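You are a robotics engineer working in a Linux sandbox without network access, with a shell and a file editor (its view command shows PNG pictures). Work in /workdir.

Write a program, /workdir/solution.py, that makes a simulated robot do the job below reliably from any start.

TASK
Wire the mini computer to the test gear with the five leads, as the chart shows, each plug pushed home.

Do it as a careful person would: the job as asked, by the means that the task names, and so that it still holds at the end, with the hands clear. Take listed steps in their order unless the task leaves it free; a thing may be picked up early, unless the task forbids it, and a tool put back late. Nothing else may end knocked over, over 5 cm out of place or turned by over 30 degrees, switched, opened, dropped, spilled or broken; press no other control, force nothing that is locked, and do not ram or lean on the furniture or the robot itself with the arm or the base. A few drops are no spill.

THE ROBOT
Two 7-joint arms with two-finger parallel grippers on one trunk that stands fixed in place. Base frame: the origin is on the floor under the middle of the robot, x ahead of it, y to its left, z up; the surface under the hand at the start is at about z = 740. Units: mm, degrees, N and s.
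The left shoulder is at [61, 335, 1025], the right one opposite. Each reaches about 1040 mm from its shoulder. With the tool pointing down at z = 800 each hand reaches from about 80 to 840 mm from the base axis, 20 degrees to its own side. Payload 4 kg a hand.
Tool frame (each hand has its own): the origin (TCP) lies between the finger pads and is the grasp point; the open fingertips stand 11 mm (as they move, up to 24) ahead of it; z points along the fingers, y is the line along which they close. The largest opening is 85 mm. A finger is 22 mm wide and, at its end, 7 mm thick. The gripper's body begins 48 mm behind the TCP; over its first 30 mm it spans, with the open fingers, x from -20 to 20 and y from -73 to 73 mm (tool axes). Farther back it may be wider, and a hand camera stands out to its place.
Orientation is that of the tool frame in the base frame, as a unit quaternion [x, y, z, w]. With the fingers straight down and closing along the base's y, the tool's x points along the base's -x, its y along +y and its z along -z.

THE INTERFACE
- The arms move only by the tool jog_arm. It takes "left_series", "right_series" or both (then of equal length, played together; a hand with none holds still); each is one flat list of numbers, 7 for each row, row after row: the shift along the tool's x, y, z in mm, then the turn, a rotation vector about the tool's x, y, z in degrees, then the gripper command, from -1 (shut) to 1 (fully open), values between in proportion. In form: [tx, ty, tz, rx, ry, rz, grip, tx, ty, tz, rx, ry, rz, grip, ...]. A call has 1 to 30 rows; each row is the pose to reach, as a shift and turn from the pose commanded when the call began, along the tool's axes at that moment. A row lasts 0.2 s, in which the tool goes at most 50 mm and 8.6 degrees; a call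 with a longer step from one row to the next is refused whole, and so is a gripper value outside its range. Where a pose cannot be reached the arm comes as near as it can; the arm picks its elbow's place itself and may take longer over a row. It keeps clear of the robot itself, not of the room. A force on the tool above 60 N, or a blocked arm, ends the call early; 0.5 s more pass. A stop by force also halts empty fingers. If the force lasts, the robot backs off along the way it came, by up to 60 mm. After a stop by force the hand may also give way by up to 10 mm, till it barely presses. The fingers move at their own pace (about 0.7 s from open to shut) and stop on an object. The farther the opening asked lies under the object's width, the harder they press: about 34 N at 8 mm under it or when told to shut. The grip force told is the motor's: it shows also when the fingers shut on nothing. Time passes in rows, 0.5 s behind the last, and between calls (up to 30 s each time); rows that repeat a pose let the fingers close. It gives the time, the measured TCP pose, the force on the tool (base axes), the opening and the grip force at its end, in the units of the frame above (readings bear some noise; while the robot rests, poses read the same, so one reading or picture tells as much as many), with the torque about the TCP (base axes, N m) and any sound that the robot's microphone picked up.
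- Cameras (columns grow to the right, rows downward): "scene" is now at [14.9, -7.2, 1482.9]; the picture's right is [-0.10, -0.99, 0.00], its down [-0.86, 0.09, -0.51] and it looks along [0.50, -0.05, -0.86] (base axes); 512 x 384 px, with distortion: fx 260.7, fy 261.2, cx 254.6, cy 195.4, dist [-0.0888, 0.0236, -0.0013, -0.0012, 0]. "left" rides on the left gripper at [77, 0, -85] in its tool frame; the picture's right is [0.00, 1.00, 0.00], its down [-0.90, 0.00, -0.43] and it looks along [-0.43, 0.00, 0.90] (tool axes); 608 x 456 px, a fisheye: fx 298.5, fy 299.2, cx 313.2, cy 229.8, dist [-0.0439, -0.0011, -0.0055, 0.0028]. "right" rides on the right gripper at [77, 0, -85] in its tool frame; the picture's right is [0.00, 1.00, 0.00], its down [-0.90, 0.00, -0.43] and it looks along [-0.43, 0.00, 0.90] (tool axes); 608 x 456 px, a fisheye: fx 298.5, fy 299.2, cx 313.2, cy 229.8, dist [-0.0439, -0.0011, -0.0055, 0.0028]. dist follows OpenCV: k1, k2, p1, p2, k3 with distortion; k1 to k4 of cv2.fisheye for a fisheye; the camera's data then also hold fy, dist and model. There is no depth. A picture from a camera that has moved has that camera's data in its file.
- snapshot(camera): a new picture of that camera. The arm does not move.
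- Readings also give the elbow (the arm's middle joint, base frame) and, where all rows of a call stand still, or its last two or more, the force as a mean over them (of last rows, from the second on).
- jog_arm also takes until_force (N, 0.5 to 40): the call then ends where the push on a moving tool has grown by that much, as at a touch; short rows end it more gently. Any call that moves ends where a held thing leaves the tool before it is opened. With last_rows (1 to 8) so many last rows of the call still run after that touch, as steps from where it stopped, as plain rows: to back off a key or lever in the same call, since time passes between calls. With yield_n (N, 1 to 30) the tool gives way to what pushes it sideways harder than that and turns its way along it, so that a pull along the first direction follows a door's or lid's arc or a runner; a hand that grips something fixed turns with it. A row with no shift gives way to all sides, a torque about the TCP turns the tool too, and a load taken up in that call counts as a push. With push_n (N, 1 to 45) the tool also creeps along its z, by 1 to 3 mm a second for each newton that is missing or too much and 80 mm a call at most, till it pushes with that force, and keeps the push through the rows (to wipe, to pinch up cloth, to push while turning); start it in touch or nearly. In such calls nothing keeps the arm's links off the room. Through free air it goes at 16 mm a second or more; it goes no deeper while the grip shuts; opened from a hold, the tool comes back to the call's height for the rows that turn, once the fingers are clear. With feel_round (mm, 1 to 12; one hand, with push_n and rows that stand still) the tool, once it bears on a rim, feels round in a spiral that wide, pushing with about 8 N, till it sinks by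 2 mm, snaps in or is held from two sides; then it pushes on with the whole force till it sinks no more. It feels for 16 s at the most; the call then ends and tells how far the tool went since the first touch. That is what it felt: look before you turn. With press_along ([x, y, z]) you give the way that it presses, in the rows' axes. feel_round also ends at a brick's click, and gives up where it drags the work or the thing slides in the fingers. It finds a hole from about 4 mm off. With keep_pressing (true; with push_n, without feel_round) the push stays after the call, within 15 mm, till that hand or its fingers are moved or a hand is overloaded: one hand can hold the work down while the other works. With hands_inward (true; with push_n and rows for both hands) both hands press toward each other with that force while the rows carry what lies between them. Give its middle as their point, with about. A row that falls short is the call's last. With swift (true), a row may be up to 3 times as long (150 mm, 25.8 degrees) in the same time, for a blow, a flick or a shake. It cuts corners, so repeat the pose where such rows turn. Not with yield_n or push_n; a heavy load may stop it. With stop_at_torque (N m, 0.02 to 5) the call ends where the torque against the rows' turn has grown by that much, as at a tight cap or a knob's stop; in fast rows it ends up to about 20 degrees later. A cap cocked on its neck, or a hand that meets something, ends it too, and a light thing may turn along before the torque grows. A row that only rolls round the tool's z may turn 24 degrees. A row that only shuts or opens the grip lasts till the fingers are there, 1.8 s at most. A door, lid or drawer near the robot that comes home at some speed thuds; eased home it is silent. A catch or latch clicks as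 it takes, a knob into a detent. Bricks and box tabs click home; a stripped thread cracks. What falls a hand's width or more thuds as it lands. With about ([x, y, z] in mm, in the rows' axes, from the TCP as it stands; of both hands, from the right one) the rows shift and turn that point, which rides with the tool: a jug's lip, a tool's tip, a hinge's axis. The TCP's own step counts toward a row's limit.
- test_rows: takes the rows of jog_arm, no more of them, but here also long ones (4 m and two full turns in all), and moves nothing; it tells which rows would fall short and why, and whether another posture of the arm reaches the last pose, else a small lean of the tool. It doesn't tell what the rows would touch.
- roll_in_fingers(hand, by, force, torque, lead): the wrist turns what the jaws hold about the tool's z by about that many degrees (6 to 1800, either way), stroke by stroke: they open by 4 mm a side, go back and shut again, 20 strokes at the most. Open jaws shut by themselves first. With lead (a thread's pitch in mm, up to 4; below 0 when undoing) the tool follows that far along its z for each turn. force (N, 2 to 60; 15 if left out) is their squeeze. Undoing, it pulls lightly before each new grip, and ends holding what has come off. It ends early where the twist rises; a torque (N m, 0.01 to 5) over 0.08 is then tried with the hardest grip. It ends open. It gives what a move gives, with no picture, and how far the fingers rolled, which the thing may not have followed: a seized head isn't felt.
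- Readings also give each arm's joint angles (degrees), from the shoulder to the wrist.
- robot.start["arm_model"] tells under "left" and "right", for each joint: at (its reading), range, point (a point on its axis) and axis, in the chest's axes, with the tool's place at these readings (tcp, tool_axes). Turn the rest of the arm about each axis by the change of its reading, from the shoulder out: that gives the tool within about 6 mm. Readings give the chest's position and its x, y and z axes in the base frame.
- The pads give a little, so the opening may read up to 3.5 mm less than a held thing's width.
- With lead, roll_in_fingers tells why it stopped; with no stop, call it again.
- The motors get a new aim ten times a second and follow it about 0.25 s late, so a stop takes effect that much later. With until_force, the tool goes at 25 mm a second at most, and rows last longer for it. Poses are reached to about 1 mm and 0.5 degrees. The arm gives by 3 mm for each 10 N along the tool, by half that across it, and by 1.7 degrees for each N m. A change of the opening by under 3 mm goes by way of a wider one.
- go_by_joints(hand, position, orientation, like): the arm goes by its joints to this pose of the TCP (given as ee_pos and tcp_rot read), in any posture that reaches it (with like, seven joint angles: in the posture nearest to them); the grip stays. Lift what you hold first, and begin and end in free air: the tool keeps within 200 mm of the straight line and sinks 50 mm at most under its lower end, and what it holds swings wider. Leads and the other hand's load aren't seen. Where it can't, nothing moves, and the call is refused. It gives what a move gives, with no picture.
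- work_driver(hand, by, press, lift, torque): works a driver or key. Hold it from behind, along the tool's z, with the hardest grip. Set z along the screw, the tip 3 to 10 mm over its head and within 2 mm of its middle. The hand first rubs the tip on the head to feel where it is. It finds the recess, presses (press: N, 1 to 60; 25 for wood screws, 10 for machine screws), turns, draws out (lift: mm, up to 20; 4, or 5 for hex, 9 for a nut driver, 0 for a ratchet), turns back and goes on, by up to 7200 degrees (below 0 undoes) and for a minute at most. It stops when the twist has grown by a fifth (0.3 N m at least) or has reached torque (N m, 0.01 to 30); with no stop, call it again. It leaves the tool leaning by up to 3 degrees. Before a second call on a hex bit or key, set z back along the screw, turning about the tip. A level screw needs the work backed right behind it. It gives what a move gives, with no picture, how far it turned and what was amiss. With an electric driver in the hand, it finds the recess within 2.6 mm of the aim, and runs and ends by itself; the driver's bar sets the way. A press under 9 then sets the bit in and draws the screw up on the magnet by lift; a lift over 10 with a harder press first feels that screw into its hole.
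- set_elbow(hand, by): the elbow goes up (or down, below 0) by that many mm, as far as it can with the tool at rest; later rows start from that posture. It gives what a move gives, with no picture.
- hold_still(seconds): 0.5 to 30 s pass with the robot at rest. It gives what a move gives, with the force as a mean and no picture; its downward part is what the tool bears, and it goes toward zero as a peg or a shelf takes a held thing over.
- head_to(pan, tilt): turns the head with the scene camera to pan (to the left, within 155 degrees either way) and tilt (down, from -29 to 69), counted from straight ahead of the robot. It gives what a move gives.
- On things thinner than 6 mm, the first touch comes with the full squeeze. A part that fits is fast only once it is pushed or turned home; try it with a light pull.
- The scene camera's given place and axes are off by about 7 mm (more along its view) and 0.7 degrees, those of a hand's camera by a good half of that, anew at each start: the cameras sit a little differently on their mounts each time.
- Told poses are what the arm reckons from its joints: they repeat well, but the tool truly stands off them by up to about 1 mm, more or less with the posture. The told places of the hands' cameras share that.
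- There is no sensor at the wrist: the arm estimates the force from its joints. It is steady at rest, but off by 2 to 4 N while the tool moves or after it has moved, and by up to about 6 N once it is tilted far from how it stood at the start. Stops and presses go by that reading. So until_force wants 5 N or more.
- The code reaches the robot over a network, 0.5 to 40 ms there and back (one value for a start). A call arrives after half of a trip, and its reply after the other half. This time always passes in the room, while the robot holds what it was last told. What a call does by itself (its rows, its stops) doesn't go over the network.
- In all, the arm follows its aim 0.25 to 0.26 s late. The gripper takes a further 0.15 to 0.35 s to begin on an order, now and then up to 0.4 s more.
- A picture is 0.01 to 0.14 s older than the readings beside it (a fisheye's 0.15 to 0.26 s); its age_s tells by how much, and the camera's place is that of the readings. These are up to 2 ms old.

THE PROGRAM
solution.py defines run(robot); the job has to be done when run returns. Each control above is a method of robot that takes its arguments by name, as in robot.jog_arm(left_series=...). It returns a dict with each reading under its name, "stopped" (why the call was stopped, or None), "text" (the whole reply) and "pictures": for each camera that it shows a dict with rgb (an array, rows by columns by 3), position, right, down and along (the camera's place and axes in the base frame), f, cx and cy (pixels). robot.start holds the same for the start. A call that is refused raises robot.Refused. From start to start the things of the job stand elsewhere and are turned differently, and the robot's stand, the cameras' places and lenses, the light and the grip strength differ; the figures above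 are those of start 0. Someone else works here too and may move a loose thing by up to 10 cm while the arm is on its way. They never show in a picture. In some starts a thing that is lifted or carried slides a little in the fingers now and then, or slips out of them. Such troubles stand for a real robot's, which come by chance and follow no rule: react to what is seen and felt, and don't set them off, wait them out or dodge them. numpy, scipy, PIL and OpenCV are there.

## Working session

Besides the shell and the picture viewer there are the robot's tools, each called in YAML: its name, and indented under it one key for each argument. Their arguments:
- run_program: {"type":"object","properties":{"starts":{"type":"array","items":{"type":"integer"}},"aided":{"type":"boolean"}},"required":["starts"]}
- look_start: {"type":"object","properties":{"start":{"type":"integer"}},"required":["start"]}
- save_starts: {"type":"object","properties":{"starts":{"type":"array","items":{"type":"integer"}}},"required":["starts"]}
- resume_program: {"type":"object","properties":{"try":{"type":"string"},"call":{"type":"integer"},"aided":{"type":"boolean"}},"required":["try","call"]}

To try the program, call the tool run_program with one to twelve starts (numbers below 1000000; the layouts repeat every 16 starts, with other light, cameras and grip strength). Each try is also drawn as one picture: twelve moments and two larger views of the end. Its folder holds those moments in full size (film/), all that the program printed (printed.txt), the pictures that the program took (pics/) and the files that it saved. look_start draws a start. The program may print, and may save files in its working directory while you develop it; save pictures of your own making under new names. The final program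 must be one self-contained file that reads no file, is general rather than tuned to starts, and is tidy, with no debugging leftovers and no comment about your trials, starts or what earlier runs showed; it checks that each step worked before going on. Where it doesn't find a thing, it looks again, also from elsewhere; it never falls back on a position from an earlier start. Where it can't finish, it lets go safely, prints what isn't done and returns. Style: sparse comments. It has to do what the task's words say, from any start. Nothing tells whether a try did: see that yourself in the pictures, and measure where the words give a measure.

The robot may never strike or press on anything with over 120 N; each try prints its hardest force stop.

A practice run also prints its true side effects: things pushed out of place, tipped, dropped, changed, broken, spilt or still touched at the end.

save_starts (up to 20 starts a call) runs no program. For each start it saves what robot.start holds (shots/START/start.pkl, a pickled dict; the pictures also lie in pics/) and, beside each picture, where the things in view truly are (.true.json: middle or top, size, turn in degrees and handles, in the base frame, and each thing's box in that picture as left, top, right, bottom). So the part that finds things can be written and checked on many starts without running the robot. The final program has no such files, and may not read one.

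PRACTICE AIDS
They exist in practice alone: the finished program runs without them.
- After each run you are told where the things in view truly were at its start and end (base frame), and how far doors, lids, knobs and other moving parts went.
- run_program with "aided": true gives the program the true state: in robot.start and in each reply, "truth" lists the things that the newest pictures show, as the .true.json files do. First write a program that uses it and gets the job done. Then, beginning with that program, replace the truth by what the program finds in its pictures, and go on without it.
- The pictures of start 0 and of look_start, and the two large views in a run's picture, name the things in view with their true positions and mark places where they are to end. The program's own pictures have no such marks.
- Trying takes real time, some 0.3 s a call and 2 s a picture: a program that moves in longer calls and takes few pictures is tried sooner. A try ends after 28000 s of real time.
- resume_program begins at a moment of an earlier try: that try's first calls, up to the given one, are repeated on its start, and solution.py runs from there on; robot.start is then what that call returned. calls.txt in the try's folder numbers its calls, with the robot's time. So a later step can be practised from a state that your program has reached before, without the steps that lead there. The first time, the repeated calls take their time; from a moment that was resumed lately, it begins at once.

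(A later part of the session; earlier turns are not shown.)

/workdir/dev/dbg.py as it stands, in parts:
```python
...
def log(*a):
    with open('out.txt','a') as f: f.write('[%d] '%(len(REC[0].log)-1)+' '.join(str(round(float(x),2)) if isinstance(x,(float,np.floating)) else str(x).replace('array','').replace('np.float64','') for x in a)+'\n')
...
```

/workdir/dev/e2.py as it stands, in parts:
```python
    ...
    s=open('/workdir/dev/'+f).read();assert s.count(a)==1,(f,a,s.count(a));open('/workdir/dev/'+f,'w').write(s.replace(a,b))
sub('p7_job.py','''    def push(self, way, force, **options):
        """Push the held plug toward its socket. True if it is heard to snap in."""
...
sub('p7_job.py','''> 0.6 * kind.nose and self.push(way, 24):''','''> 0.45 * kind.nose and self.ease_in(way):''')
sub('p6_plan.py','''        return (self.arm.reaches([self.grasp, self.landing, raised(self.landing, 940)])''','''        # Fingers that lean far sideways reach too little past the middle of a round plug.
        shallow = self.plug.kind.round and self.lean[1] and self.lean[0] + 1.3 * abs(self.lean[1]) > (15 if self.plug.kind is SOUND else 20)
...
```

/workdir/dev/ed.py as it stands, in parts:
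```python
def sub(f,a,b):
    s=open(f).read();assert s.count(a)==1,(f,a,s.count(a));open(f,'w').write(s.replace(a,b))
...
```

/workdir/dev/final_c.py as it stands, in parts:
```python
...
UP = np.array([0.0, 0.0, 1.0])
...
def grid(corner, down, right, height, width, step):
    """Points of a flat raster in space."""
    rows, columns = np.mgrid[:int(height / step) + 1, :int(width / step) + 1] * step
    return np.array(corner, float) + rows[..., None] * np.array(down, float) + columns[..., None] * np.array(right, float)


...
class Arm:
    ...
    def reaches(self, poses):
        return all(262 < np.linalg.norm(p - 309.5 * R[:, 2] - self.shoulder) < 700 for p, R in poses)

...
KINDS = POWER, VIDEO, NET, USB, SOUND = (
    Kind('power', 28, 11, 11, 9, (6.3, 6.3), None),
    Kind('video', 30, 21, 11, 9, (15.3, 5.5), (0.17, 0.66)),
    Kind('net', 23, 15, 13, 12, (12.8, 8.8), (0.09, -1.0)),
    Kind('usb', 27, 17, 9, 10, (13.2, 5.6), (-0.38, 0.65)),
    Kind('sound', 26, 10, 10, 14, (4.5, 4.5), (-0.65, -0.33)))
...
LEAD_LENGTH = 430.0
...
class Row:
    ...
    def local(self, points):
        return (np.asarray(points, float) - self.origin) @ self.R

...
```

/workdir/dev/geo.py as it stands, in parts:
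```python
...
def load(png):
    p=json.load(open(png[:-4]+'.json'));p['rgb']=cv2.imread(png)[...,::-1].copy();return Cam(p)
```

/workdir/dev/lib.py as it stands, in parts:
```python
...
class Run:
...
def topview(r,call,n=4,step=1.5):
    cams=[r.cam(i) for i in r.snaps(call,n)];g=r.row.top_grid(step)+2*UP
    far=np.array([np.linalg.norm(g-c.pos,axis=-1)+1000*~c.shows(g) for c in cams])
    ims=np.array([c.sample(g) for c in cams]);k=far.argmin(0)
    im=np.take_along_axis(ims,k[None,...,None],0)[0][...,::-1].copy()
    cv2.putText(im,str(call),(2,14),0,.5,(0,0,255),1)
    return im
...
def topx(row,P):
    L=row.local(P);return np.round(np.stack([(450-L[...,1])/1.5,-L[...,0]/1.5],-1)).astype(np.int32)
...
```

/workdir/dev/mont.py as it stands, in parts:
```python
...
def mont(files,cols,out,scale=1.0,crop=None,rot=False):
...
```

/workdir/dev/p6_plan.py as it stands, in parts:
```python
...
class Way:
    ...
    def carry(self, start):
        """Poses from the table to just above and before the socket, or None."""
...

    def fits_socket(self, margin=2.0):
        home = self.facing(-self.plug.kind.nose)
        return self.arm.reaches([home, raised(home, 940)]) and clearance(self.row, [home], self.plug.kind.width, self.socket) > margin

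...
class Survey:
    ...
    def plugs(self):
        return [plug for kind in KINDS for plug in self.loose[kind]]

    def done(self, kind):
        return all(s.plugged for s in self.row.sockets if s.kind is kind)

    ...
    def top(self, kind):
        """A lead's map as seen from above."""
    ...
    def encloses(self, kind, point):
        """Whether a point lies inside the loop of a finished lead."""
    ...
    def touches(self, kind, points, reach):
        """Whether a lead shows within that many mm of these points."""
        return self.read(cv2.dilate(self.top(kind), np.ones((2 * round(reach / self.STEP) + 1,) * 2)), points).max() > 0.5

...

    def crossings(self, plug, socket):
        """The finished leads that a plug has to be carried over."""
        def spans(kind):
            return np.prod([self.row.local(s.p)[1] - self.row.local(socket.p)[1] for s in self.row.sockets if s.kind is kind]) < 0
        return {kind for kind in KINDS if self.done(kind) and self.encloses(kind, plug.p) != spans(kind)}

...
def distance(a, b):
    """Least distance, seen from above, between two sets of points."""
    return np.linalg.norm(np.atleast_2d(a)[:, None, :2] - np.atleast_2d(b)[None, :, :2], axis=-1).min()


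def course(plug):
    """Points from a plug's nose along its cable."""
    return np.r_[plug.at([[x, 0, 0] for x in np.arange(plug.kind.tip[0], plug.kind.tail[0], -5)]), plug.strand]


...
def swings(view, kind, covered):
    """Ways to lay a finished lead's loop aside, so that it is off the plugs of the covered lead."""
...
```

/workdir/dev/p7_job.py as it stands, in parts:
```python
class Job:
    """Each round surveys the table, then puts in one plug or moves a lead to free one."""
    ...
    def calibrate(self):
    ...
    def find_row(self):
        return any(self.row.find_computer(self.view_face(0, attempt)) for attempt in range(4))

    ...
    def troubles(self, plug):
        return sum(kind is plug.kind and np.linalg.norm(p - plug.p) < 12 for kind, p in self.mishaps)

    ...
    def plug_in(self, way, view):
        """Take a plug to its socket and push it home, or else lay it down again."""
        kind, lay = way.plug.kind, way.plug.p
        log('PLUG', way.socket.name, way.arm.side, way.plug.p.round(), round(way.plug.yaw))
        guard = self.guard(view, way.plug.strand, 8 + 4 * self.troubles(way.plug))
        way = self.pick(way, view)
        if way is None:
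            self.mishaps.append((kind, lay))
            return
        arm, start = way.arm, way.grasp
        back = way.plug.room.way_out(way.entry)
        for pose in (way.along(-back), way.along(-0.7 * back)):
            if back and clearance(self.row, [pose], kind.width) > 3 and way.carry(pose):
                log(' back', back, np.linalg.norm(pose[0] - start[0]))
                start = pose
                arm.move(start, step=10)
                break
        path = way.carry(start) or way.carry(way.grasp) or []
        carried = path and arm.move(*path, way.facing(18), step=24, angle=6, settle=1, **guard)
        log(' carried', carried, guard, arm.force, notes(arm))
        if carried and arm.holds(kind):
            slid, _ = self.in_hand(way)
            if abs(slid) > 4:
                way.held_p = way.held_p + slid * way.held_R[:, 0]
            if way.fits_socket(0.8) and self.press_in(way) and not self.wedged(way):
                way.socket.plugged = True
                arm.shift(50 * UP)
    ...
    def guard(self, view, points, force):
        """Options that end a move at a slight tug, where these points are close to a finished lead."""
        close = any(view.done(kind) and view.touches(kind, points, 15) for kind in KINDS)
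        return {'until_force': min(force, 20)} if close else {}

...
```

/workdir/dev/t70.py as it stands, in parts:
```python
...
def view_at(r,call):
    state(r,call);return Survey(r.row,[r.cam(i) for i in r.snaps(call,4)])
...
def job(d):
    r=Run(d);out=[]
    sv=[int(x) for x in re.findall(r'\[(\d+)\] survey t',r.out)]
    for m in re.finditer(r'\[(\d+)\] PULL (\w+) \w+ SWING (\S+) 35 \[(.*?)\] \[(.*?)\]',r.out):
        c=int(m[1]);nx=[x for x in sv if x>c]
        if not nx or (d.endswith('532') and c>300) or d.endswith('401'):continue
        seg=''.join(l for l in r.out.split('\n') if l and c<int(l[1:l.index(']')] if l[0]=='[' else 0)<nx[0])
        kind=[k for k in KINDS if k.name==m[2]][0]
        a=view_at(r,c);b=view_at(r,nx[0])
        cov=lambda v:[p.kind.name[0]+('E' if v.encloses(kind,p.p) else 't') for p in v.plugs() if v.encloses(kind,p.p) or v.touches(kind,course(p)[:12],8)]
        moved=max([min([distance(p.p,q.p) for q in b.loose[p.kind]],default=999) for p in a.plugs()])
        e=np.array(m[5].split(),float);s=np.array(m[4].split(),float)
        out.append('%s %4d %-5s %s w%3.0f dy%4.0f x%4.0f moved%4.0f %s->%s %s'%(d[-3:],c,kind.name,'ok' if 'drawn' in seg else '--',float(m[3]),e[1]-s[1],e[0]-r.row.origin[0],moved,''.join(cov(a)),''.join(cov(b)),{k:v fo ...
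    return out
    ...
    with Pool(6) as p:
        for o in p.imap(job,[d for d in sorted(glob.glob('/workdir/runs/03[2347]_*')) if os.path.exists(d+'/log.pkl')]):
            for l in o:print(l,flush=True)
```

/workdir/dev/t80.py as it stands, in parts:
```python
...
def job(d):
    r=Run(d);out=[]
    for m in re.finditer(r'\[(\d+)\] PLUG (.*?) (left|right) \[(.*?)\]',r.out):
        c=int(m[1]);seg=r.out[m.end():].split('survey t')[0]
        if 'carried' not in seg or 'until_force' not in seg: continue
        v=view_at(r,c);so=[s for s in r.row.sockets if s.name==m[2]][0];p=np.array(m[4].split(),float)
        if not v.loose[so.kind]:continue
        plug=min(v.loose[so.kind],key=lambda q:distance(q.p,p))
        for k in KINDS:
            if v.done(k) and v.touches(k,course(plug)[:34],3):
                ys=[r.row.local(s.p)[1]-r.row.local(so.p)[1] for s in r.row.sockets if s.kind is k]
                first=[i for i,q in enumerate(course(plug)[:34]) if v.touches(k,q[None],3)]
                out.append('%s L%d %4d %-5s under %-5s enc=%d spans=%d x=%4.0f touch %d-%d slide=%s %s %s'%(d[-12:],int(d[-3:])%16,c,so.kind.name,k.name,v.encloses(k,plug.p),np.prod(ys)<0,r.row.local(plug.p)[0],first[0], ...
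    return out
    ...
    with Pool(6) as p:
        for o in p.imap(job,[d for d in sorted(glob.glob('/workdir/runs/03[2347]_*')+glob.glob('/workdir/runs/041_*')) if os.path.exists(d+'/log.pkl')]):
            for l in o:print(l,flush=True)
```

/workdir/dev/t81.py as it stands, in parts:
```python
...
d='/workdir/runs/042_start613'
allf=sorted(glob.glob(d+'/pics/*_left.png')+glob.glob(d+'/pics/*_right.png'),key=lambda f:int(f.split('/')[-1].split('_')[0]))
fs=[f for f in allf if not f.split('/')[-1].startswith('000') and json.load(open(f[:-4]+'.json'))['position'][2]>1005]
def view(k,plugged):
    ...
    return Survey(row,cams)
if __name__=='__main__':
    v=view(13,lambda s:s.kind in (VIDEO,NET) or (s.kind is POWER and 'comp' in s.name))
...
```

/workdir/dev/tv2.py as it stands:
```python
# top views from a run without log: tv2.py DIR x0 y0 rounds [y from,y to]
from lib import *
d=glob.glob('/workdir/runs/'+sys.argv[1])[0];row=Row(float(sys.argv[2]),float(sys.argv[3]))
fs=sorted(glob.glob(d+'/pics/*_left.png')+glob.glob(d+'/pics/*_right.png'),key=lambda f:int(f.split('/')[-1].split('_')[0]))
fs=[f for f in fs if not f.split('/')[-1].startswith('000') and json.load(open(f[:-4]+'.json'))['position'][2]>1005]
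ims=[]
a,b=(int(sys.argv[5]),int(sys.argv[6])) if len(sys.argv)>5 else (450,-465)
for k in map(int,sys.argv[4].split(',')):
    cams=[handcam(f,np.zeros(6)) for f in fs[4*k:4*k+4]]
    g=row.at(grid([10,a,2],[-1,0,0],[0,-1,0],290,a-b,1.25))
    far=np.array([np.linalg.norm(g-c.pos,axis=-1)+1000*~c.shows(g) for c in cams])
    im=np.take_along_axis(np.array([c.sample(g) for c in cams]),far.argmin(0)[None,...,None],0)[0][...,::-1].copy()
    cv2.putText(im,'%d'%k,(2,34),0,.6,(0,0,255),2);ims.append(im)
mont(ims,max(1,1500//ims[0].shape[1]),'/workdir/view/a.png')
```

View /workdir/view/b.png

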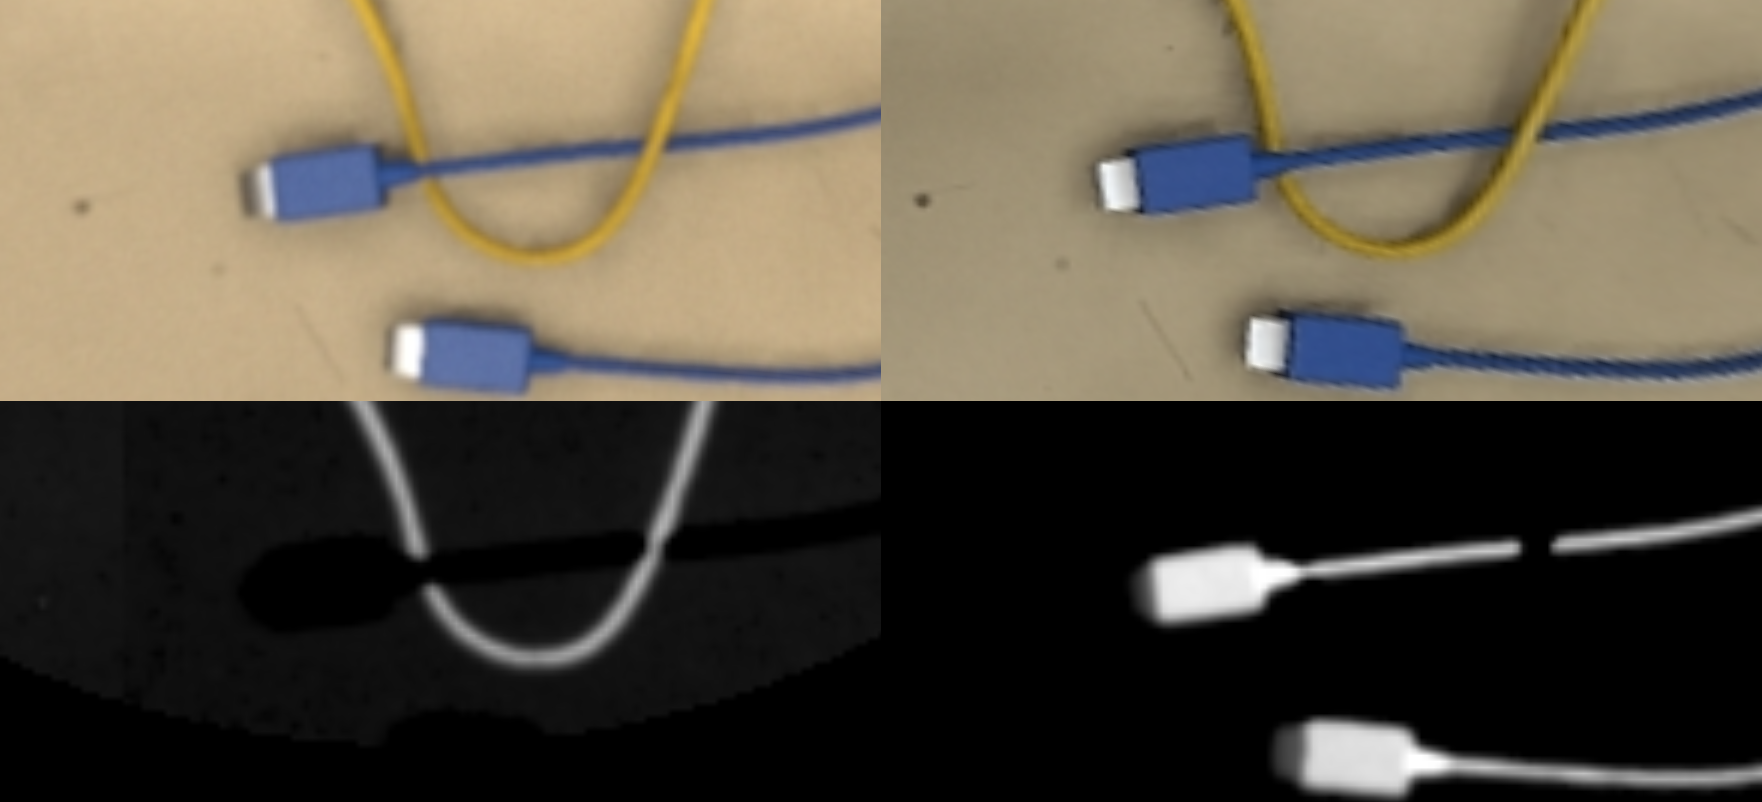

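```bash
cd /workdir/dev && python3 - <<'E'
from t81 import *
print([f.split('/')[-1] for f in fs[52:80]])
sel=[f for f in allf if 372<int(f.split('/')[-1].split('_')[0])<int(fs[56].split('/')[-1].split('_')[0])]
a,b=int(fs[75].split('/')[-1].split('_')[0]),int(fs[76].split('/')[-1].split('_')[0])
sel+=[f for f in allf if a<int(f.split('/')[-1].split('_')[0])<b]
ims=[]
for f in sel:
    im=cv2.imread(f)[::-1,::-1].copy();cv2.putText(im,f.split('/')[-1]+str(np.round(json.load(open(f[:-4]+'.json'))['position'])),(2,18),0,.6,(0,0,255),2);ims.append(im)
mont(ims,3,'/workdir/view/b.png')
E
sed -n 372,410p ../runs/042_start613/calls.txt | awk '{printf "%s:%s:%s  ",$1,$2,substr($4,1,4)}'
```

```text
['366_left.png', '368_left.png', '370_right.png', '372_right.png', '388_right.png', '390_right.png', '392_left.png', '394_left.png', '417_left.png', '419_left.png', '422_right.png', '425_right.png', '449_right.png', '451_right.png', '453_left.png', '455_left.png', '469_left.png', '471_left.png', '473_right.png', '475_right.png', '495_right.png', '497_right.png', '499_left.png', '501_left.png', '526_right.png', '528_right.png', '530_left.png', '532_left.png']
372:622.5:snap  373:623.7:jog_  374:625.7:jog_  375:625.7:snap  376:627.7:jog_  377:627.7:snap  378:628.9:jog_  379:631.2:jog_  380:631.3:snap  381:633.3:jog_  382:633.3:snap  383:646.2:jog_  384:650.3:jog_  385:650.3:snap  386:651.8:jog_  387:651.8:snap  388:652.9:jog_  389:653.8:jog_  390:655.4:jog_  391:656.3:jog_  392:657.6:jog_  393:658.7:jog_  394:658.7:snap  395:664.4:jog_  396:664.4:snap  397:665.8:jog_  398:669.9:jog_  399:671.0:jog_  400:672.6:jog_  401:673.7:jog_  402:673.7:snap  403:674.9:jog_  404:676.4:jog_  405:676.4:snap  406:678.4:jog_  407:678.4:snap  408:680.4:jog_  409:680.5:snap  410:682.5:jog_  
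```

View /workdir/view/b.png

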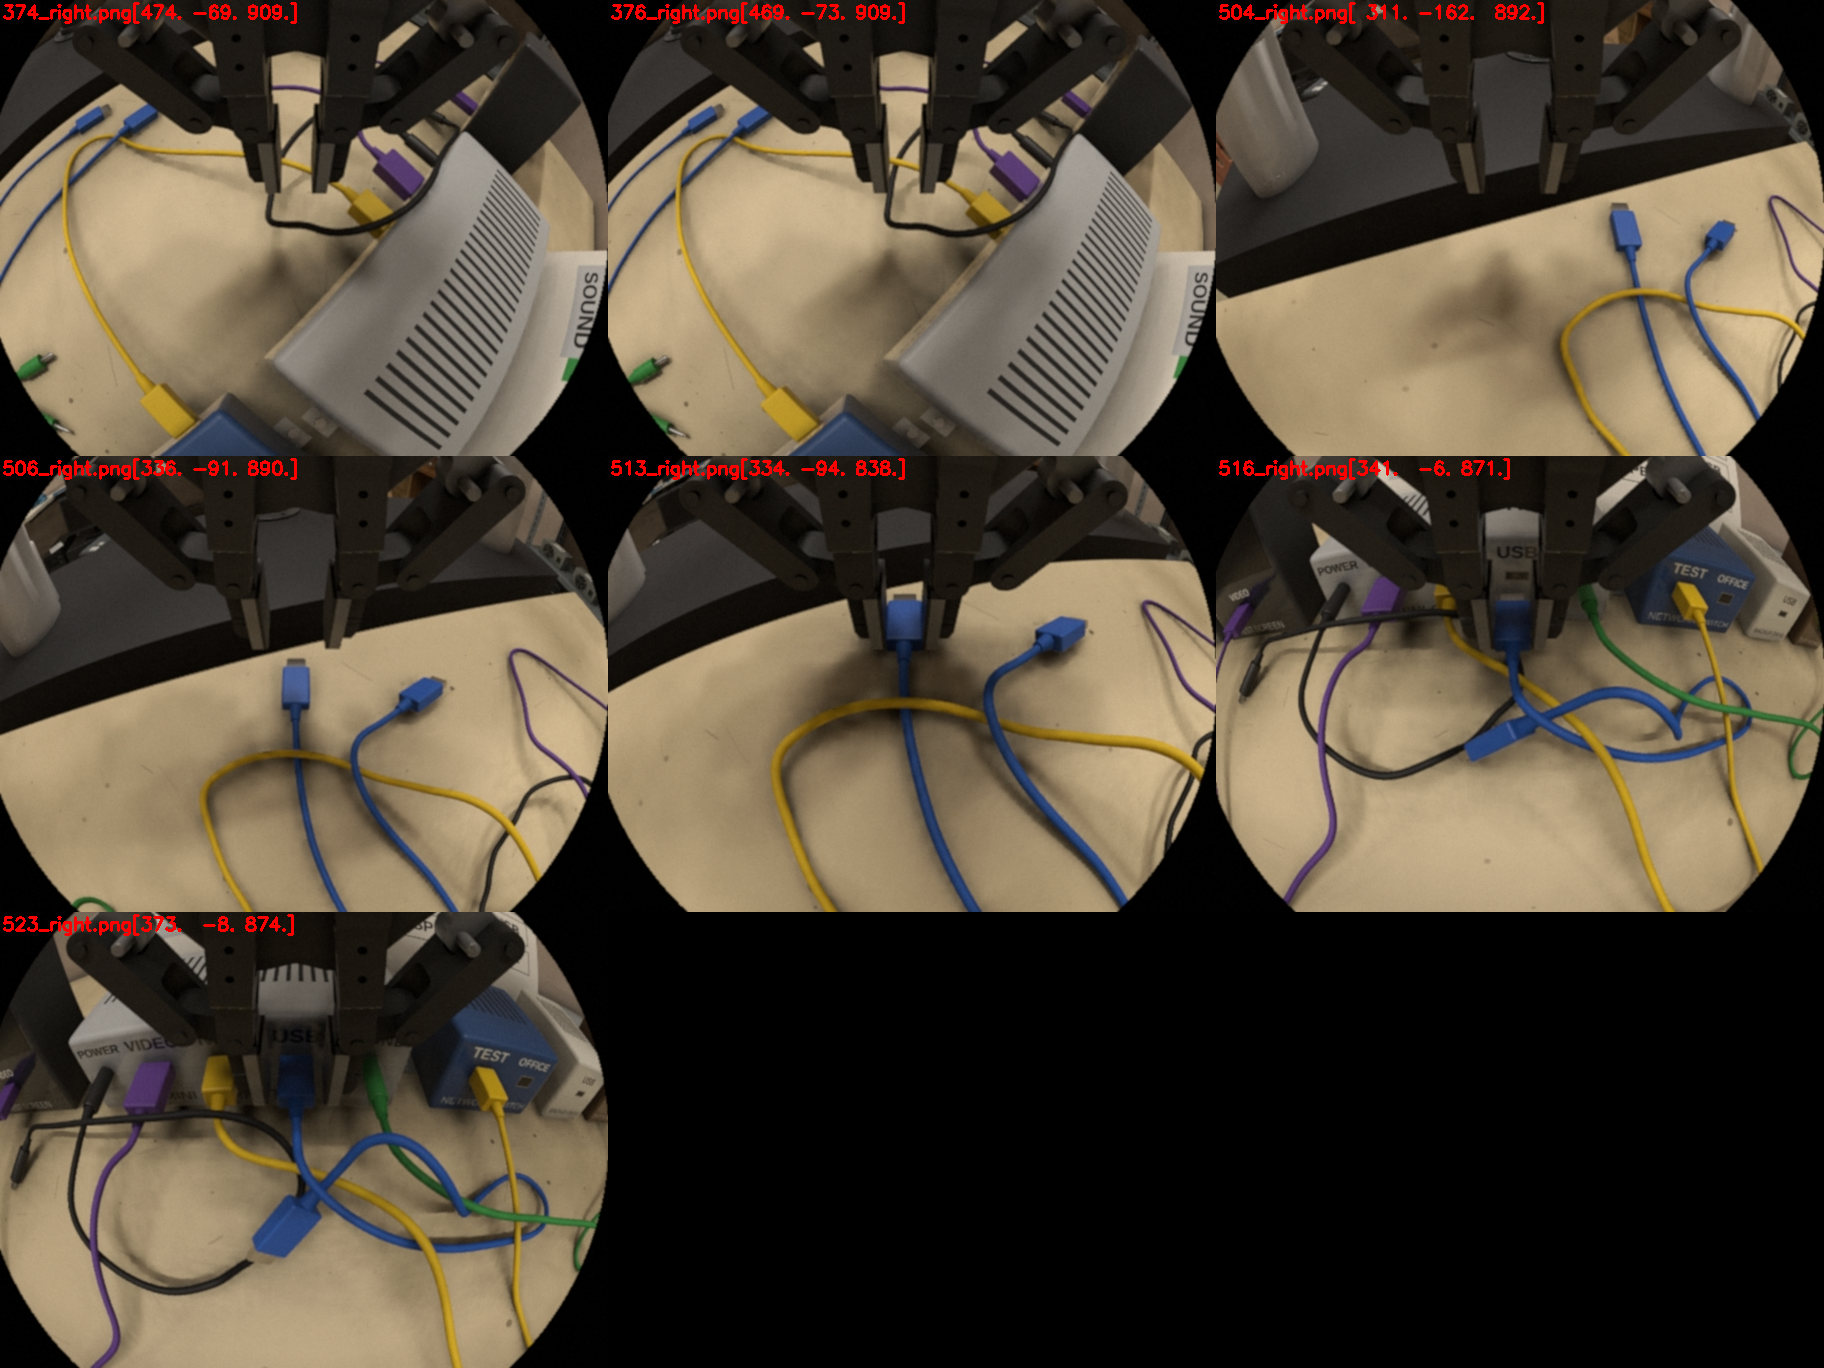

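```bash
cd /workdir/dev && cat ed.py && mkdir -p bak42 && cp p[0-9]_*.py bak42/ && python3 - <<'E'
from ed import sub
sub('p6_plan.py','''    def crossings(self, plug, socket):''','''    def way_from_under(self, plug):
        """How far back from the gear a plug has to slide to draw its cable from under the tip of a finished loop; else 0."""
        points, back = course(plug)[:34], -self.row.R[:, 0]
        shift = np.interp(np.arange(len(points)), [8, 48], [1, 0])[:, None] * back
        covers = [kind for kind in KINDS if self.done(kind) and self.touches(kind, points[6:18], 3) and not self.encloses(kind, plug.p)]
        free = (d for d in range(0, 50, 5) if not any(self.touches(kind, points + d * shift, 9) for kind in covers))
        slide = next(free, 0)
        anchors = [s.p for s in self.row.sockets if s.kind is plug.kind and s.plugged]
        return slide + 15 if slide and all(distance(plug.p + (slide + 15) * back, a) < LEAD_LENGTH - 90 for a in anchors) else 0

    def crossings(self, plug, socket):''')
sub('p7_job.py','''        guard = self.guard(view, way.plug.strand, 8 + 4 * self.troubles(way.plug))
''','''        guard, slide = self.guard(view, way.plug.strand, 8 + 4 * self.troubles(way.plug)), view.way_from_under(way.plug)
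''')
sub('p7_job.py','''        path = way.carry(start) or way.carry(way.grasp) or []
''','''        path = (slide and way.slide_and_carry(start, slide)) or way.carry(start) or way.carry(way.grasp) or []
        log(' slide', slide, len(path))
''')
sub('p6_plan.py','''    def fits_socket(self, margin=2.0):''','''    def slide_and_carry(self, start, slide):
        """The same, after a low slide back from the gear."""
        low = [(start[0] + 18 * UP - back * self.row.R[:, 0], start[1]) for back in (0, slide)]
        onward = self.arm.reaches(low) and self.carry(low[1])
        return onward and low + onward

    def fits_socket(self, margin=2.0):''')
E
cat > x_res.py <<'E'

def start(self):
    self.row = Row(482.0, 30.0)
    for arm in self.arms:
        arm.turning = arm.sign if arm.q[5] > 0 else -arm.sign
    self.calibrate(); self.find_row()
    for s, y in ((self.row.sockets[0], 106.0), (self.row.sockets[5], 343.0)):
        s.p, s.plugged = np.array([482.0, y, 778.0]), True
    self.swings[POWER] = 2
    self.press_all_home = lambda: None
    return True
Job.start = start
_main = main
def main(robot):
    pics = {side: robot.snapshot(camera=side)['pictures'][side] for side in ('left', 'right')}
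    robot.start = dict(robot.start, pictures=pics)
    _main(robot)
E
python3 - <<'E'
from t81 import *
for k in (2,3,4):
    v=view(k,lambda s:s.kind is POWER)
    print([(p.kind.name,p.p.round(),v.way_from_under(p)) for p in v.plugs()])
v=view(13,lambda s:s.kind in (VIDEO,NET) or (s.kind is POWER and 'comp' in s.name))
print([(p.kind.name,p.p.round(),v.way_from_under(p)) for p in v.plugs()])
E
cd .. && cat build.sh final.sh
```

```text
def sub(f,a,b):
    s=open(f).read();assert s.count(a)==1,(f,a,s.count(a));open(f,'w').write(s.replace(a,b))
def swap(f,start,end,new):
    s=open(f).read();i=s.index(start);j=s.index(end,i+1) if end else len(s);open(f,'w').write(s[:i]+new+s[j:])
[('video', array([289., 272., 745.]), 0), ('video', array([246., 266., 745.]), 0), ('net', array([386.,   8., 746.]), 0), ('net', array([293.,  20., 746.]), 0), ('usb', array([247., -59., 744.]), 0), ('usb', array([278., -54., 744.]), 0), ('sound', array([ 426., -146.,  745.]), 0), ('sound', array([ 462., -170.,  745.]), 0)]
[('video', array([246., 267., 745.]), 0), ('video', array([289., 272., 745.]), 0), ('net', array([294.,  20., 746.]), 0), ('net', array([386.,   8., 747.]), 0), ('usb', array([278., -55., 744.]), 0), ('usb', array([246., -60., 744.]), 0), ('sound', array([ 425., -147.,  745.]), 0), ('sound', array([ 462., -172.,  745.]), 0)]
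[('video', array([246., 266., 745.]), 0), ('video', array([289., 271., 745.]), 0), ('net', array([386.,   8., 746.]), 0), ('net', array([291.,  15., 746.]), 0), ('usb', array([247., -59., 744.]), 0), ('usb', array([278., -54., 744.]), 0), ('sound', array([ 425., -146.,  745.]), 0), ('sound', array([ 462., -171.,  745.]), 0)]
[('power', array([419.,  26., 746.]), 0), ('usb', array([288., -19., 744.]), 0), ('usb', array([244., -59., 744.]), 0), ('sound', array([ 392., -204.,  745.]), 0), ('sound', array([ 424., -227.,  745.]), 0)]
#!/bin/bash
cd /workdir; cat dev/p[0-9]_*.py dev/dbg.py $1 dev/rec.py > solution.py; python3 -c "import ast;ast.parse(open('solution.py').read())"
#!/bin/bash
# final build: no logging
cd /workdir; python3 - <<'PY'
import glob,re,ast
s=''.join(open(f).read() for f in sorted(glob.glob('dev/p[0-9]_*.py')))
def sub(a,b):
    global s
    assert s.count(a)==1,(a,s.count(a));s=s.replace(a,b)
sub("""Refused as refusal:
                log('refused', self.side, tilt, self.q, refusal)
""","""Refused:
                continue
""")
sub("ok = arm.move(","arm.move(")
sub("def main(robot):","def run(robot):")
s=re.sub(r'(?m)^ *log\(.*\n','',s)
assert not re.search(r'(?<![\w.])(log|truth|notes)\(',s.replace('# hue: log(red / green) and log(blue','')),'leftover'
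t=ast.parse(s)
# unused names
names={n.id for n in ast.walk(t) if isinstance(n,ast.Name) and isinstance(n.ctx,ast.Load)}|{n.attr for n in ast.walk(t) if isinstance(n,ast.Attribute) and isinstance(n.ctx,ast.Load)}
for n in ast.walk(t):
    if isinstance(n,(ast.FunctionDef,ast.ClassDef)) and n.name not in names and n.name not in('run','__init__'):print('unused def',n.name)
    if isinstance(n,ast.Attribute) and isinstance(n.ctx,ast.Store) and n.attr not in names:print('unused attr',n.attr)
    if isinstance(n,ast.alias) and (n.asname or n.name) not in names:print('unused import',n.name)
    if isinstance(n,ast.FunctionDef):
        ld={m.id for m in ast.walk(n) if isinstance(m,ast.Name) and isinstance(m.ctx,ast.Load)}
        for v in {m.id for m in ast.walk(n) if isinstance(m,ast.Name) and isinstance(m.ctx,ast.Store)}|{a.arg for a in n.args.args}:
            if v not in ld and v not in('_','self'):print('unused var',n.name,v)
for n in t.body:
    if isinstance(n,ast.Assign):
        for m in ast.walk(n.targets[0]):
            if isinstance(m,ast.Name) and m.id not in names:print('unused const',m.id)
open('solution.py','w').write(s);print(len(s.split('\n')),'lines; longest',max(map(len,s.split('\n'))))
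PY
```

```bash
cd /workdir/dev && python3 - <<'E'
from t81 import *
ims=[]
for k in (2,4):
    v=view(k,lambda s:s.kind is POWER)
    p=max(v.loose[VIDEO],key=lambda p:p.p[0]);pts=course(p)[:34]
    print(v.encloses(POWER,p.p),[ (r,[i for i,q in enumerate(pts) if v.touches(POWER,q[None],r)]) for r in (3,6,8,9,12)])
    back=-v.row.R[:,0];shift=np.interp(np.arange(len(pts)),[8,48],[1,0])[:,None]*back
    print([(d,bool(v.touches(POWER,pts+d*shift,9))) for d in range(0,50,5)])
    im=np.dstack([(v.top(c)*255).astype(np.uint8) for c in (VIDEO,POWER,POWER)]).copy()
    im=cv2.resize(im,None,fx=3,fy=3)
    for q in pts:
        c=(v.row.local(v.grid[0,0])-v.row.local(q))[:2]/v.STEP*3+1
        cv2.circle(im,(int(c[1]),int(c[0])),1,(0,0,255),-1)
    ims.append(im[:,:900])
mont(ims,2,'/workdir/view/b.png')
E
```

```text
False [(3, [0]), (6, [0, 1]), (8, [0, 1, 11, 12, 20, 21, 22]), (9, [0, 1, 2, 8, 9, 10, 11, 12, 18, 19, 20, 21, 22]), (12, [0, 1, 2, 7, 8, 9, 10, 11, 12, 13, 18, 19, 20, 21, 22, 23])]
[(0, True), (5, True), (10, True), (15, True), (20, False), (25, False), (30, False), (35, False), (40, False), (45, False)]
False [(3, [0]), (6, [0, 1, 16]), (8, [0, 1, 14, 15, 16, 17]), (9, [0, 1, 2, 14, 15, 16, 17]), (12, [0, 1, 2, 13, 14, 15, 16, 17, 18])]
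[(0, True), (5, True), (10, True), (15, False), (20, False), (25, False), (30, False), (35, False), (40, False), (45, False)]
```

View /workdir/view/b.png

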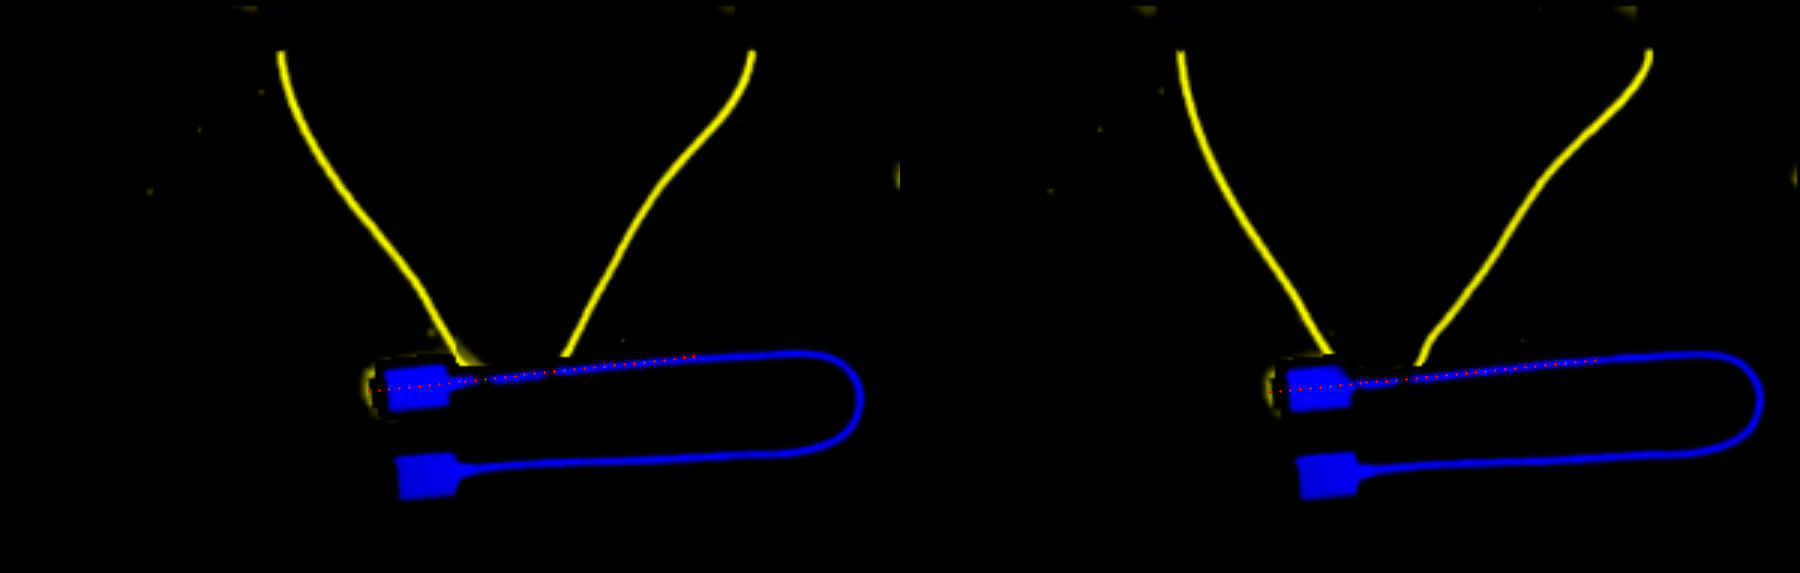

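```bash
cd /workdir/dev && python3 - <<'E'
from ed import sub
sub('p6_plan.py','''        points, back = course(plug)[:34], -self.row.R[:, 0]
        shift = np.interp(np.arange(len(points)), [8, 48], [1, 0])[:, None] * back
        covers = [kind for kind in KINDS if self.done(kind) and self.touches(kind, points[6:18], 3) and not self.encloses(kind, plug.p)]
        free = (d for d in range(0, 50, 5) if not any(self.touches(kind, points + d * shift, 9) for kind in covers))
        slide = next(free, 0)
        anchors = [s.p for s in self.row.sockets if s.kind is plug.kind and s.plugged]
        return slide + 15 if slide and all(distance(plug.p + (slide + 15) * back, a) < LEAD_LENGTH - 90 for a in anchors) else 0
''','''        points, back = course(plug)[6:34], -self.row.R[:, 0]
        shift = np.linspace(1, 0.4, len(points))[:, None] * back
        covers = [kind for kind in KINDS if self.done(kind) and self.touches(kind, points[:12], 9) and not self.encloses(kind, plug.p)]
        free = (d for d in range(5, 45, 5) if covers and not any(self.touches(kind, points + d * shift, 9) for kind in covers))
        slide = next((d + 20 for d in free), 0)
        anchors = [s.p for s in self.row.sockets if s.kind is plug.kind and s.plugged]
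        return slide * all(distance(plug.p + slide * back, anchor) < LEAD_LENGTH - 90 for anchor in anchors)
''')
E
python3 - <<'E'
from t81 import *
for k in (2,3,4):
    v=view(k,lambda s:s.kind is POWER)
    print([(p.kind.name,p.p.round(),v.way_from_under(p)) for p in v.plugs()][:2])
v=view(13,lambda s:s.kind in (VIDEO,NET) or (s.kind is POWER and 'comp' in s.name))
print([(p.kind.name,p.p.round(),v.way_from_under(p)) for p in v.plugs()])
E
cat > t82.py <<'E'
from t70 import *
def job(d):
    r=Run(d);out=[];ims=[]
    for m in re.finditer(r'\[(\d+)\] PLUG (.*?) (left|right) \[(.*?)\]',r.out):
        c=int(m[1]);seg=r.out[m.end():].split('survey t')[0]
        if 'carried' not in seg or 'until_force' not in seg: continue
        v=view_at(r,c);so=[s for s in r.row.sockets if s.name==m[2]][0];p=np.array(m[4].split(),float)
        if not v.loose[so.kind]:continue
        plug=min(v.loose[so.kind],key=lambda q:distance(q.p,p));s=v.way_from_under(plug)
        if s:
            out.append('%s %d %s %s slide=%d %s'%(d[-12:],c,so.name,plug.p.round(),s,'back' in seg))
            im=topview(r,c);a,b=topx(r.row,np.array([plug.p,plug.p-s*r.row.R[:,0]]));cv2.arrowedLine(im,tuple(map(int,a)),tuple(map(int,b)),(0,0,255),1)
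            cv2.putText(im,d[-3:]+' '+so.name,(40,14),0,.5,(0,0,255),1);cv2.imwrite('/tmp/sl_%s_%d.png'%(d[-3:],c),im)
    return out
if __name__=='__main__':
    with Pool(2) as p:
        for o in p.imap(job,[d for d in sorted(glob.glob('/workdir/runs/03[2347]_*')+glob.glob('/workdir/runs/041_*')) if os.path.exists(d+'/log.pkl')]):
            for l in o:print(l,flush=True)
E
(python3 t82.py > /tmp/t82.txt 2>&1 &); cd .. && ./build.sh dev/x_res.py
```

```text
[('video', array([289., 272., 745.]), 25), ('video', array([246., 266., 745.]), 0)]
[('video', array([246., 267., 745.]), 0), ('video', array([289., 272., 745.]), 30)]
[('video', array([246., 266., 745.]), 0), ('video', array([289., 271., 745.]), 25)]
[('power', array([419.,  26., 746.]), 0), ('usb', array([288., -19., 744.]), 0), ('usb', array([244., -59., 744.]), 0), ('sound', array([ 392., -204.,  745.]), 0), ('sound', array([ 424., -227.,  745.]), 0)]
```

resume_program:
  try: "042_start613"
  call: 136
  aided: false

```text
start 613: the program ran to its end; ended at 1534 s after 813 calls; force stops 0; side effects: none; picture: runs/043_start613/film.png
truly, at the start (base frame, mm): black power lead middle [423.0, 168.0, 742.0]; black power plug middle [353.0, 276.0, 745.0], turned 23.0 degrees; black power plug middle [393.0, 293.0, 745.0], turned 23.0 degrees; purple video lead middle [273.0, 144.0, 742.0]; purple video plug middle [238.0, 268.0, 745.0], turned 6.0 degrees; purple video plug middle [282.0, 272.0, 745.0], turned 6.0 degrees; yellow network lead middle [326.0, -110.0, 743.0]; yellow network plug middle [340.0, 18.0, 746.0], turned -17.0 degrees; yellow network plug middle [382.0, 9.0, 746.0], turned -18.0 degrees; blue data lead middle [295.0, -174.0, 743.0]; blue data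 plug middle [240.0, -56.0, 744.0], turned 15.0 degrees; blue data plug middle [273.0, -52.0, 745.0], turned 22.0 degrees; green sound lead middle [389.0, -265.0, 744.0]; green sound plug middle [425.0, -140.0, 745.0], turned 165.0 degrees; green sound plug middle [463.0, -165.0, 745.0], turned 139.0 degrees; wiring chart middle [690.0, -73.0, 873.0], turned -90.0 degrees
truly, at the end (base frame, mm): black power lead middle [362.0, 210.0, 758.0]; black power plug middle [469.0, 342.0, 778.0], turned -87.0 degrees; black power plug middle [469.0, 106.0, 778.0], turned -89.0 degrees; purple video lead middle [386.0, 108.0, 766.0]; purple video plug middle [466.0, 223.0, 778.0], turned -84.0 degrees; purple video plug middle [467.0, 69.0, 779.0], turned -94.0 degrees; yellow network lead middle [366.0, -50.0, 774.0]; yellow network plug middle [473.0, 30.0, 778.0], turned -90.0 degrees; yellow network plug middle [473.0, -118.0, 778.0], turned -91.0 degrees; green sound lead middle [390.0, -194.0, 768.0]; green sound plug middle [473.0, -46.0, 778.0], turned 90.0 degrees; green sound plug middle [473.0, -342.0, 778.0], turned 90.0 degrees; brown mailer left inner wall middle [445.0, -588.0, 741.0], turned to 0.0 degrees (shut 90.0, open 0.0); brown mailer left wall top middle [445.0, -625.0, 741.0], turned to 0.0 degrees (shut 90.0, open 0.0); wiring chart middle [690.0, -73.0, 873.0], turned -90.0 degrees; brown mailer left outer wall middle [445.0, -662.0, 741.0], turned to -0.0 degrees (shut 90.0, open 0.0)
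truly, parts that move: brown mailer left inner wall turns from 90 (shut) to 0 (open) degrees: 0 at the start, 0 to 0 on the way, 0 at the end; brown mailer left front ear turns from 90 (shut) to 0 (open) degrees: -0 at the start, -0 to -0 on the way, -0 at the end; brown mailer left wall top turns from 90 (shut) to 0 (open) degrees: 0 at the start, 0 to 0 on the way, 0 at the end; brown mailer left outer wall turns from 90 (shut) to 0 (open) degrees: -0 at the start, -0 to -0 on the way, -0 at the end
Not done, no plug in: computer USB, backup drive USB
```

```bash
cd /workdir && cp dev/final_c.py solution.py && cat /tmp/t82.txt; pgrep -af t82; grep -E "PLUG|PULL|slide|carried|FAILED|STUCK|drawn|WEDGED|TOUCH|CAME|gone|landed|pop| gap" runs/043_start613/out.txt | cut -c1-190 | head -90; cd dev && python3 tv2.py 043_start613 482 30 0,1,2,3,4,5,6,7,8,9,10,11,12,13,14,15,16,17
```

```text
032_start405 161 computer VIDEO [281. 271. 745.] slide=55 False
032_start405 569 backup drive USB [321. -31. 744.] slide=55 False
032_start405 595 backup drive USB [323. -35. 745.] slide=45 True
032_start414 288 backup drive USB [408. -25. 744.] slide=25 True
033_start429 394 backup drive USB [ 301. -105.  744.] slide=45 True
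033_start430 292 backup drive USB [411. -23. 744.] slide=25 True
034_start436 586 backup drive USB [262. -63. 744.] slide=55 True
034_start453 317 network switch TEST [430.  40. 746.] slide=40 False
034_start453 373 computer VIDEO [283. 272. 746.] slide=25 False
037_start501 113 computer VIDEO [280. 271. 745.] slide=25 False
037_start501 487 computer NET [250. -55. 747.] slide=60 False
037_start502 221 bench supply MINI [401. 195. 745.] slide=45 False
037_start506 413 computer VIDEO [297. 273. 745.] slide=25 False
037_start518 694 computer USB [345.  -7. 745.] slide=25 False
041_start533 138 computer VIDEO [282. 275. 745.] slide=25 True
041_start541 352 backup drive USB [ 297. -106.  744.] slide=40 True
041_start548 260 computer VIDEO [382. 155. 745.] slide=25 False
[29] PLUG computer VIDEO left [281. 272. 745.] 96
[41]  slide 25 7
[42]  carried False {'until_force': 8} [ 5.3  0.  -0.2] ['the force on the tool changed by as much as was asked']
[42]  FAILED
[55] PLUG computer VIDEO left [286. 240. 745.] 110
[70] PLUG computer VIDEO left [286. 240. 745.] 110
[82] PLUG test screen VIDEO left [238. 266. 745.] 97
[92]  slide 0 5
[93]  carried True {} [ 0.7 -2.1  1. ] []
[101]  gap test screen VIDEO -1.79 0.03 0.77 
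[111] PULL video left  -20.0 40 [347. 193.] [321. 133.] []
[117]  landed on something True [0.7 0.3 2.2] [ 0.8 -0.1  5. ]
[126] PULL video left  -30.0 40 [293. 250.] [371. 210.] []
[131]  landed on something True [ 0.8 -0.5  8.7] [-0.7 -0.2 27.9]
[140] PULL video left  28.76 19.0 [312. 230.] [398. 238.] [(([404., 271.]), 80)]
[148]  drawn True {'until_force': 8} 3.2 [0.5 1.1 0.3] []
[159] PLUG computer VIDEO left [405. 272. 745.] 81
[170]  slide 0 5
[171]  carried False {'until_force': np.int64(8)} [ 1.4 -0.5  0.2] ['the held thing left the tool']
[171]  FAILED
[182] PLUG computer VIDEO left [420. 257. 745.] 77
[193]  slide 0 5
[194]  carried True {'until_force': np.int64(8)} [ 1.4 -0.9  1.2] []
[202]  gap computer VIDEO -3.58 0.07 0.62 
[212] PULL sound left  13.85 45 [ 339. -338.] [ 240. -376.] [(([ 402., -237.]), 50), (([ 373., -217.]), 50)]
[221]  drawn True {} 2.8 [-0.3 -0.5  0.2] []
[232] PLUG network switch TEST right [380.   7. 746.] 71
[244] PLUG computer NET left [282.  11. 746.] 105
[255]  slide 0 5
[256]  carried True {} [ 0.7 -0.7  1.1] []
[263]  gap computer NET -1.81 0.45 0.84 
[272] PLUG network switch TEST right [396.  15. 746.] 98
[284] PLUG network switch TEST right [396.  15. 746.] 96
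[296] PULL net right  26.8 19.0 [401. -14.] [315.  31.] [(([319.,  61.]), 82)]
[304]  drawn True {'until_force': 8} 5.5 [ 1.8 -1.2  0.1] []
[315] PLUG network switch TEST right [340.  64. 746.] 101
[327] PULL video left SWING 35.2 35 [335.  99.] [370. 153.] []
[332]  landed on something True [ 1.9 -2.8  6.4] [ 0.  -2.7 14.7]
[341] PULL net right  -30.0 40 [269. -30.] [349.  10.] []
[349]  drawn True {'until_force': 8} 2.8 [ 1.5 -1.4  1.7] []
[360] PULL net right  11.48 34.0 [381.  -4.] [330. -10.] [(([305.,  67.]), 108)]
[368]  drawn True {'until_force': 8} 3.2 [ 1.2 -0.7 -0.3] []
[379] PULL net right  16.81 34.0 [359. -19.] [297.   2.] [(([302.,  83.]), 87)]
[387]  drawn True {'until_force': 8} 3.2 [ 1.2 -1.   1.6] []
[398] PLUG test speaker INPUT right [ 379. -223.  745.] 40
[409]  slide 0 5
[410]  carried True {} [0.7 0.3 0.4] []
[417]  gap test speaker INPUT -0.77 0.29 0.86 
[427] PLUG computer SOUND right [ 348. -202.  745.] 84
[439]  slide 0 5
[440]  carried True {} [-0.1  0.3  1.4] []
[447]  gap computer SOUND -1.14 1.41 0.92 
[456] PULL usb right  19.0 52.0 [351. -38.] [366. -26.] [(([293.,  97.]), 121)]
[464]  drawn True {} 2.8 [ 1.  -0.7  0.7] []
[475] PULL usb left  3.74 34.0 [323.  17.] [343.  27.] [(([312., 104.]), 112)]
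[483]  drawn True {'until_force': 8} 2.3 [-0.1  1.   0.4] []
[494] PULL usb left  -20.0 40 [313.  84.] [321.  24.] []
[499]  landed on something True [ 0.2 -0.8  6.7] [-2.1  0.1 17.1]
[508] PULL usb left  -20.0 40 [347.  10.] [321. -50.] []
[517]  drawn True {} 2.3 [ 0.4 -0.6  0.5] []
[528] PULL usb right  23.67 46.0 [255. -58.] [233. -47.] [(([274.,  69.]), 70)]
[536]  drawn True {} 2.8 [ 1.1 -1.1  1.3] []
[547] PLUG computer USB left [282.  36. 745.] 52
[569] PLUG computer USB left [282.  33. 745.] 49
[599] PULL usb right  23.41 28.0 [233. -10.] [214.   8.] [(([253.,  57.]), 51)]
[607]  drawn True {} 2.3 [ 2.5 -1.5  1.9] []
[618] PULL video left SWING 37.08 35 [338.  52.] [341.  99.] []
[626]  drawn True {'until_force': 8} 2.8 [ 0.  -0.7  1.2] []
[637] PLUG network switch TEST right [356.  22. 746.] 47
[650] PLUG network switch TEST right [356.  21. 746.] 49
[663] PULL net right  34.6 22.0 [330. -10.] [343. -35.] [(([380., -19.]), 22)]
[672]  drawn True {'until_force': 8} 2.3 [ 1.1 -0.4  1.1] []
[683] PLUG network switch TEST right [380. -19. 746.] 21
[693]  slide 0 5
[694]  carried True {} [1.3 0.2 0.3] []
[701]  gap network switch TEST -0.66 2.5 0.85 
[710] PULL net right SWING 38.25 35 [277. -62.] [338.  20.] []
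[719]  drawn True {'until_force': 8} 2.1 [ 2.2 -0.7  1.7] []
[730] PLUG computer USB right [256. -32. 745.] -30
[757] STUCK
[765] STUCK
[773] STUCK
[781] STUCK
[789] STUCK
[797] STUCK
```

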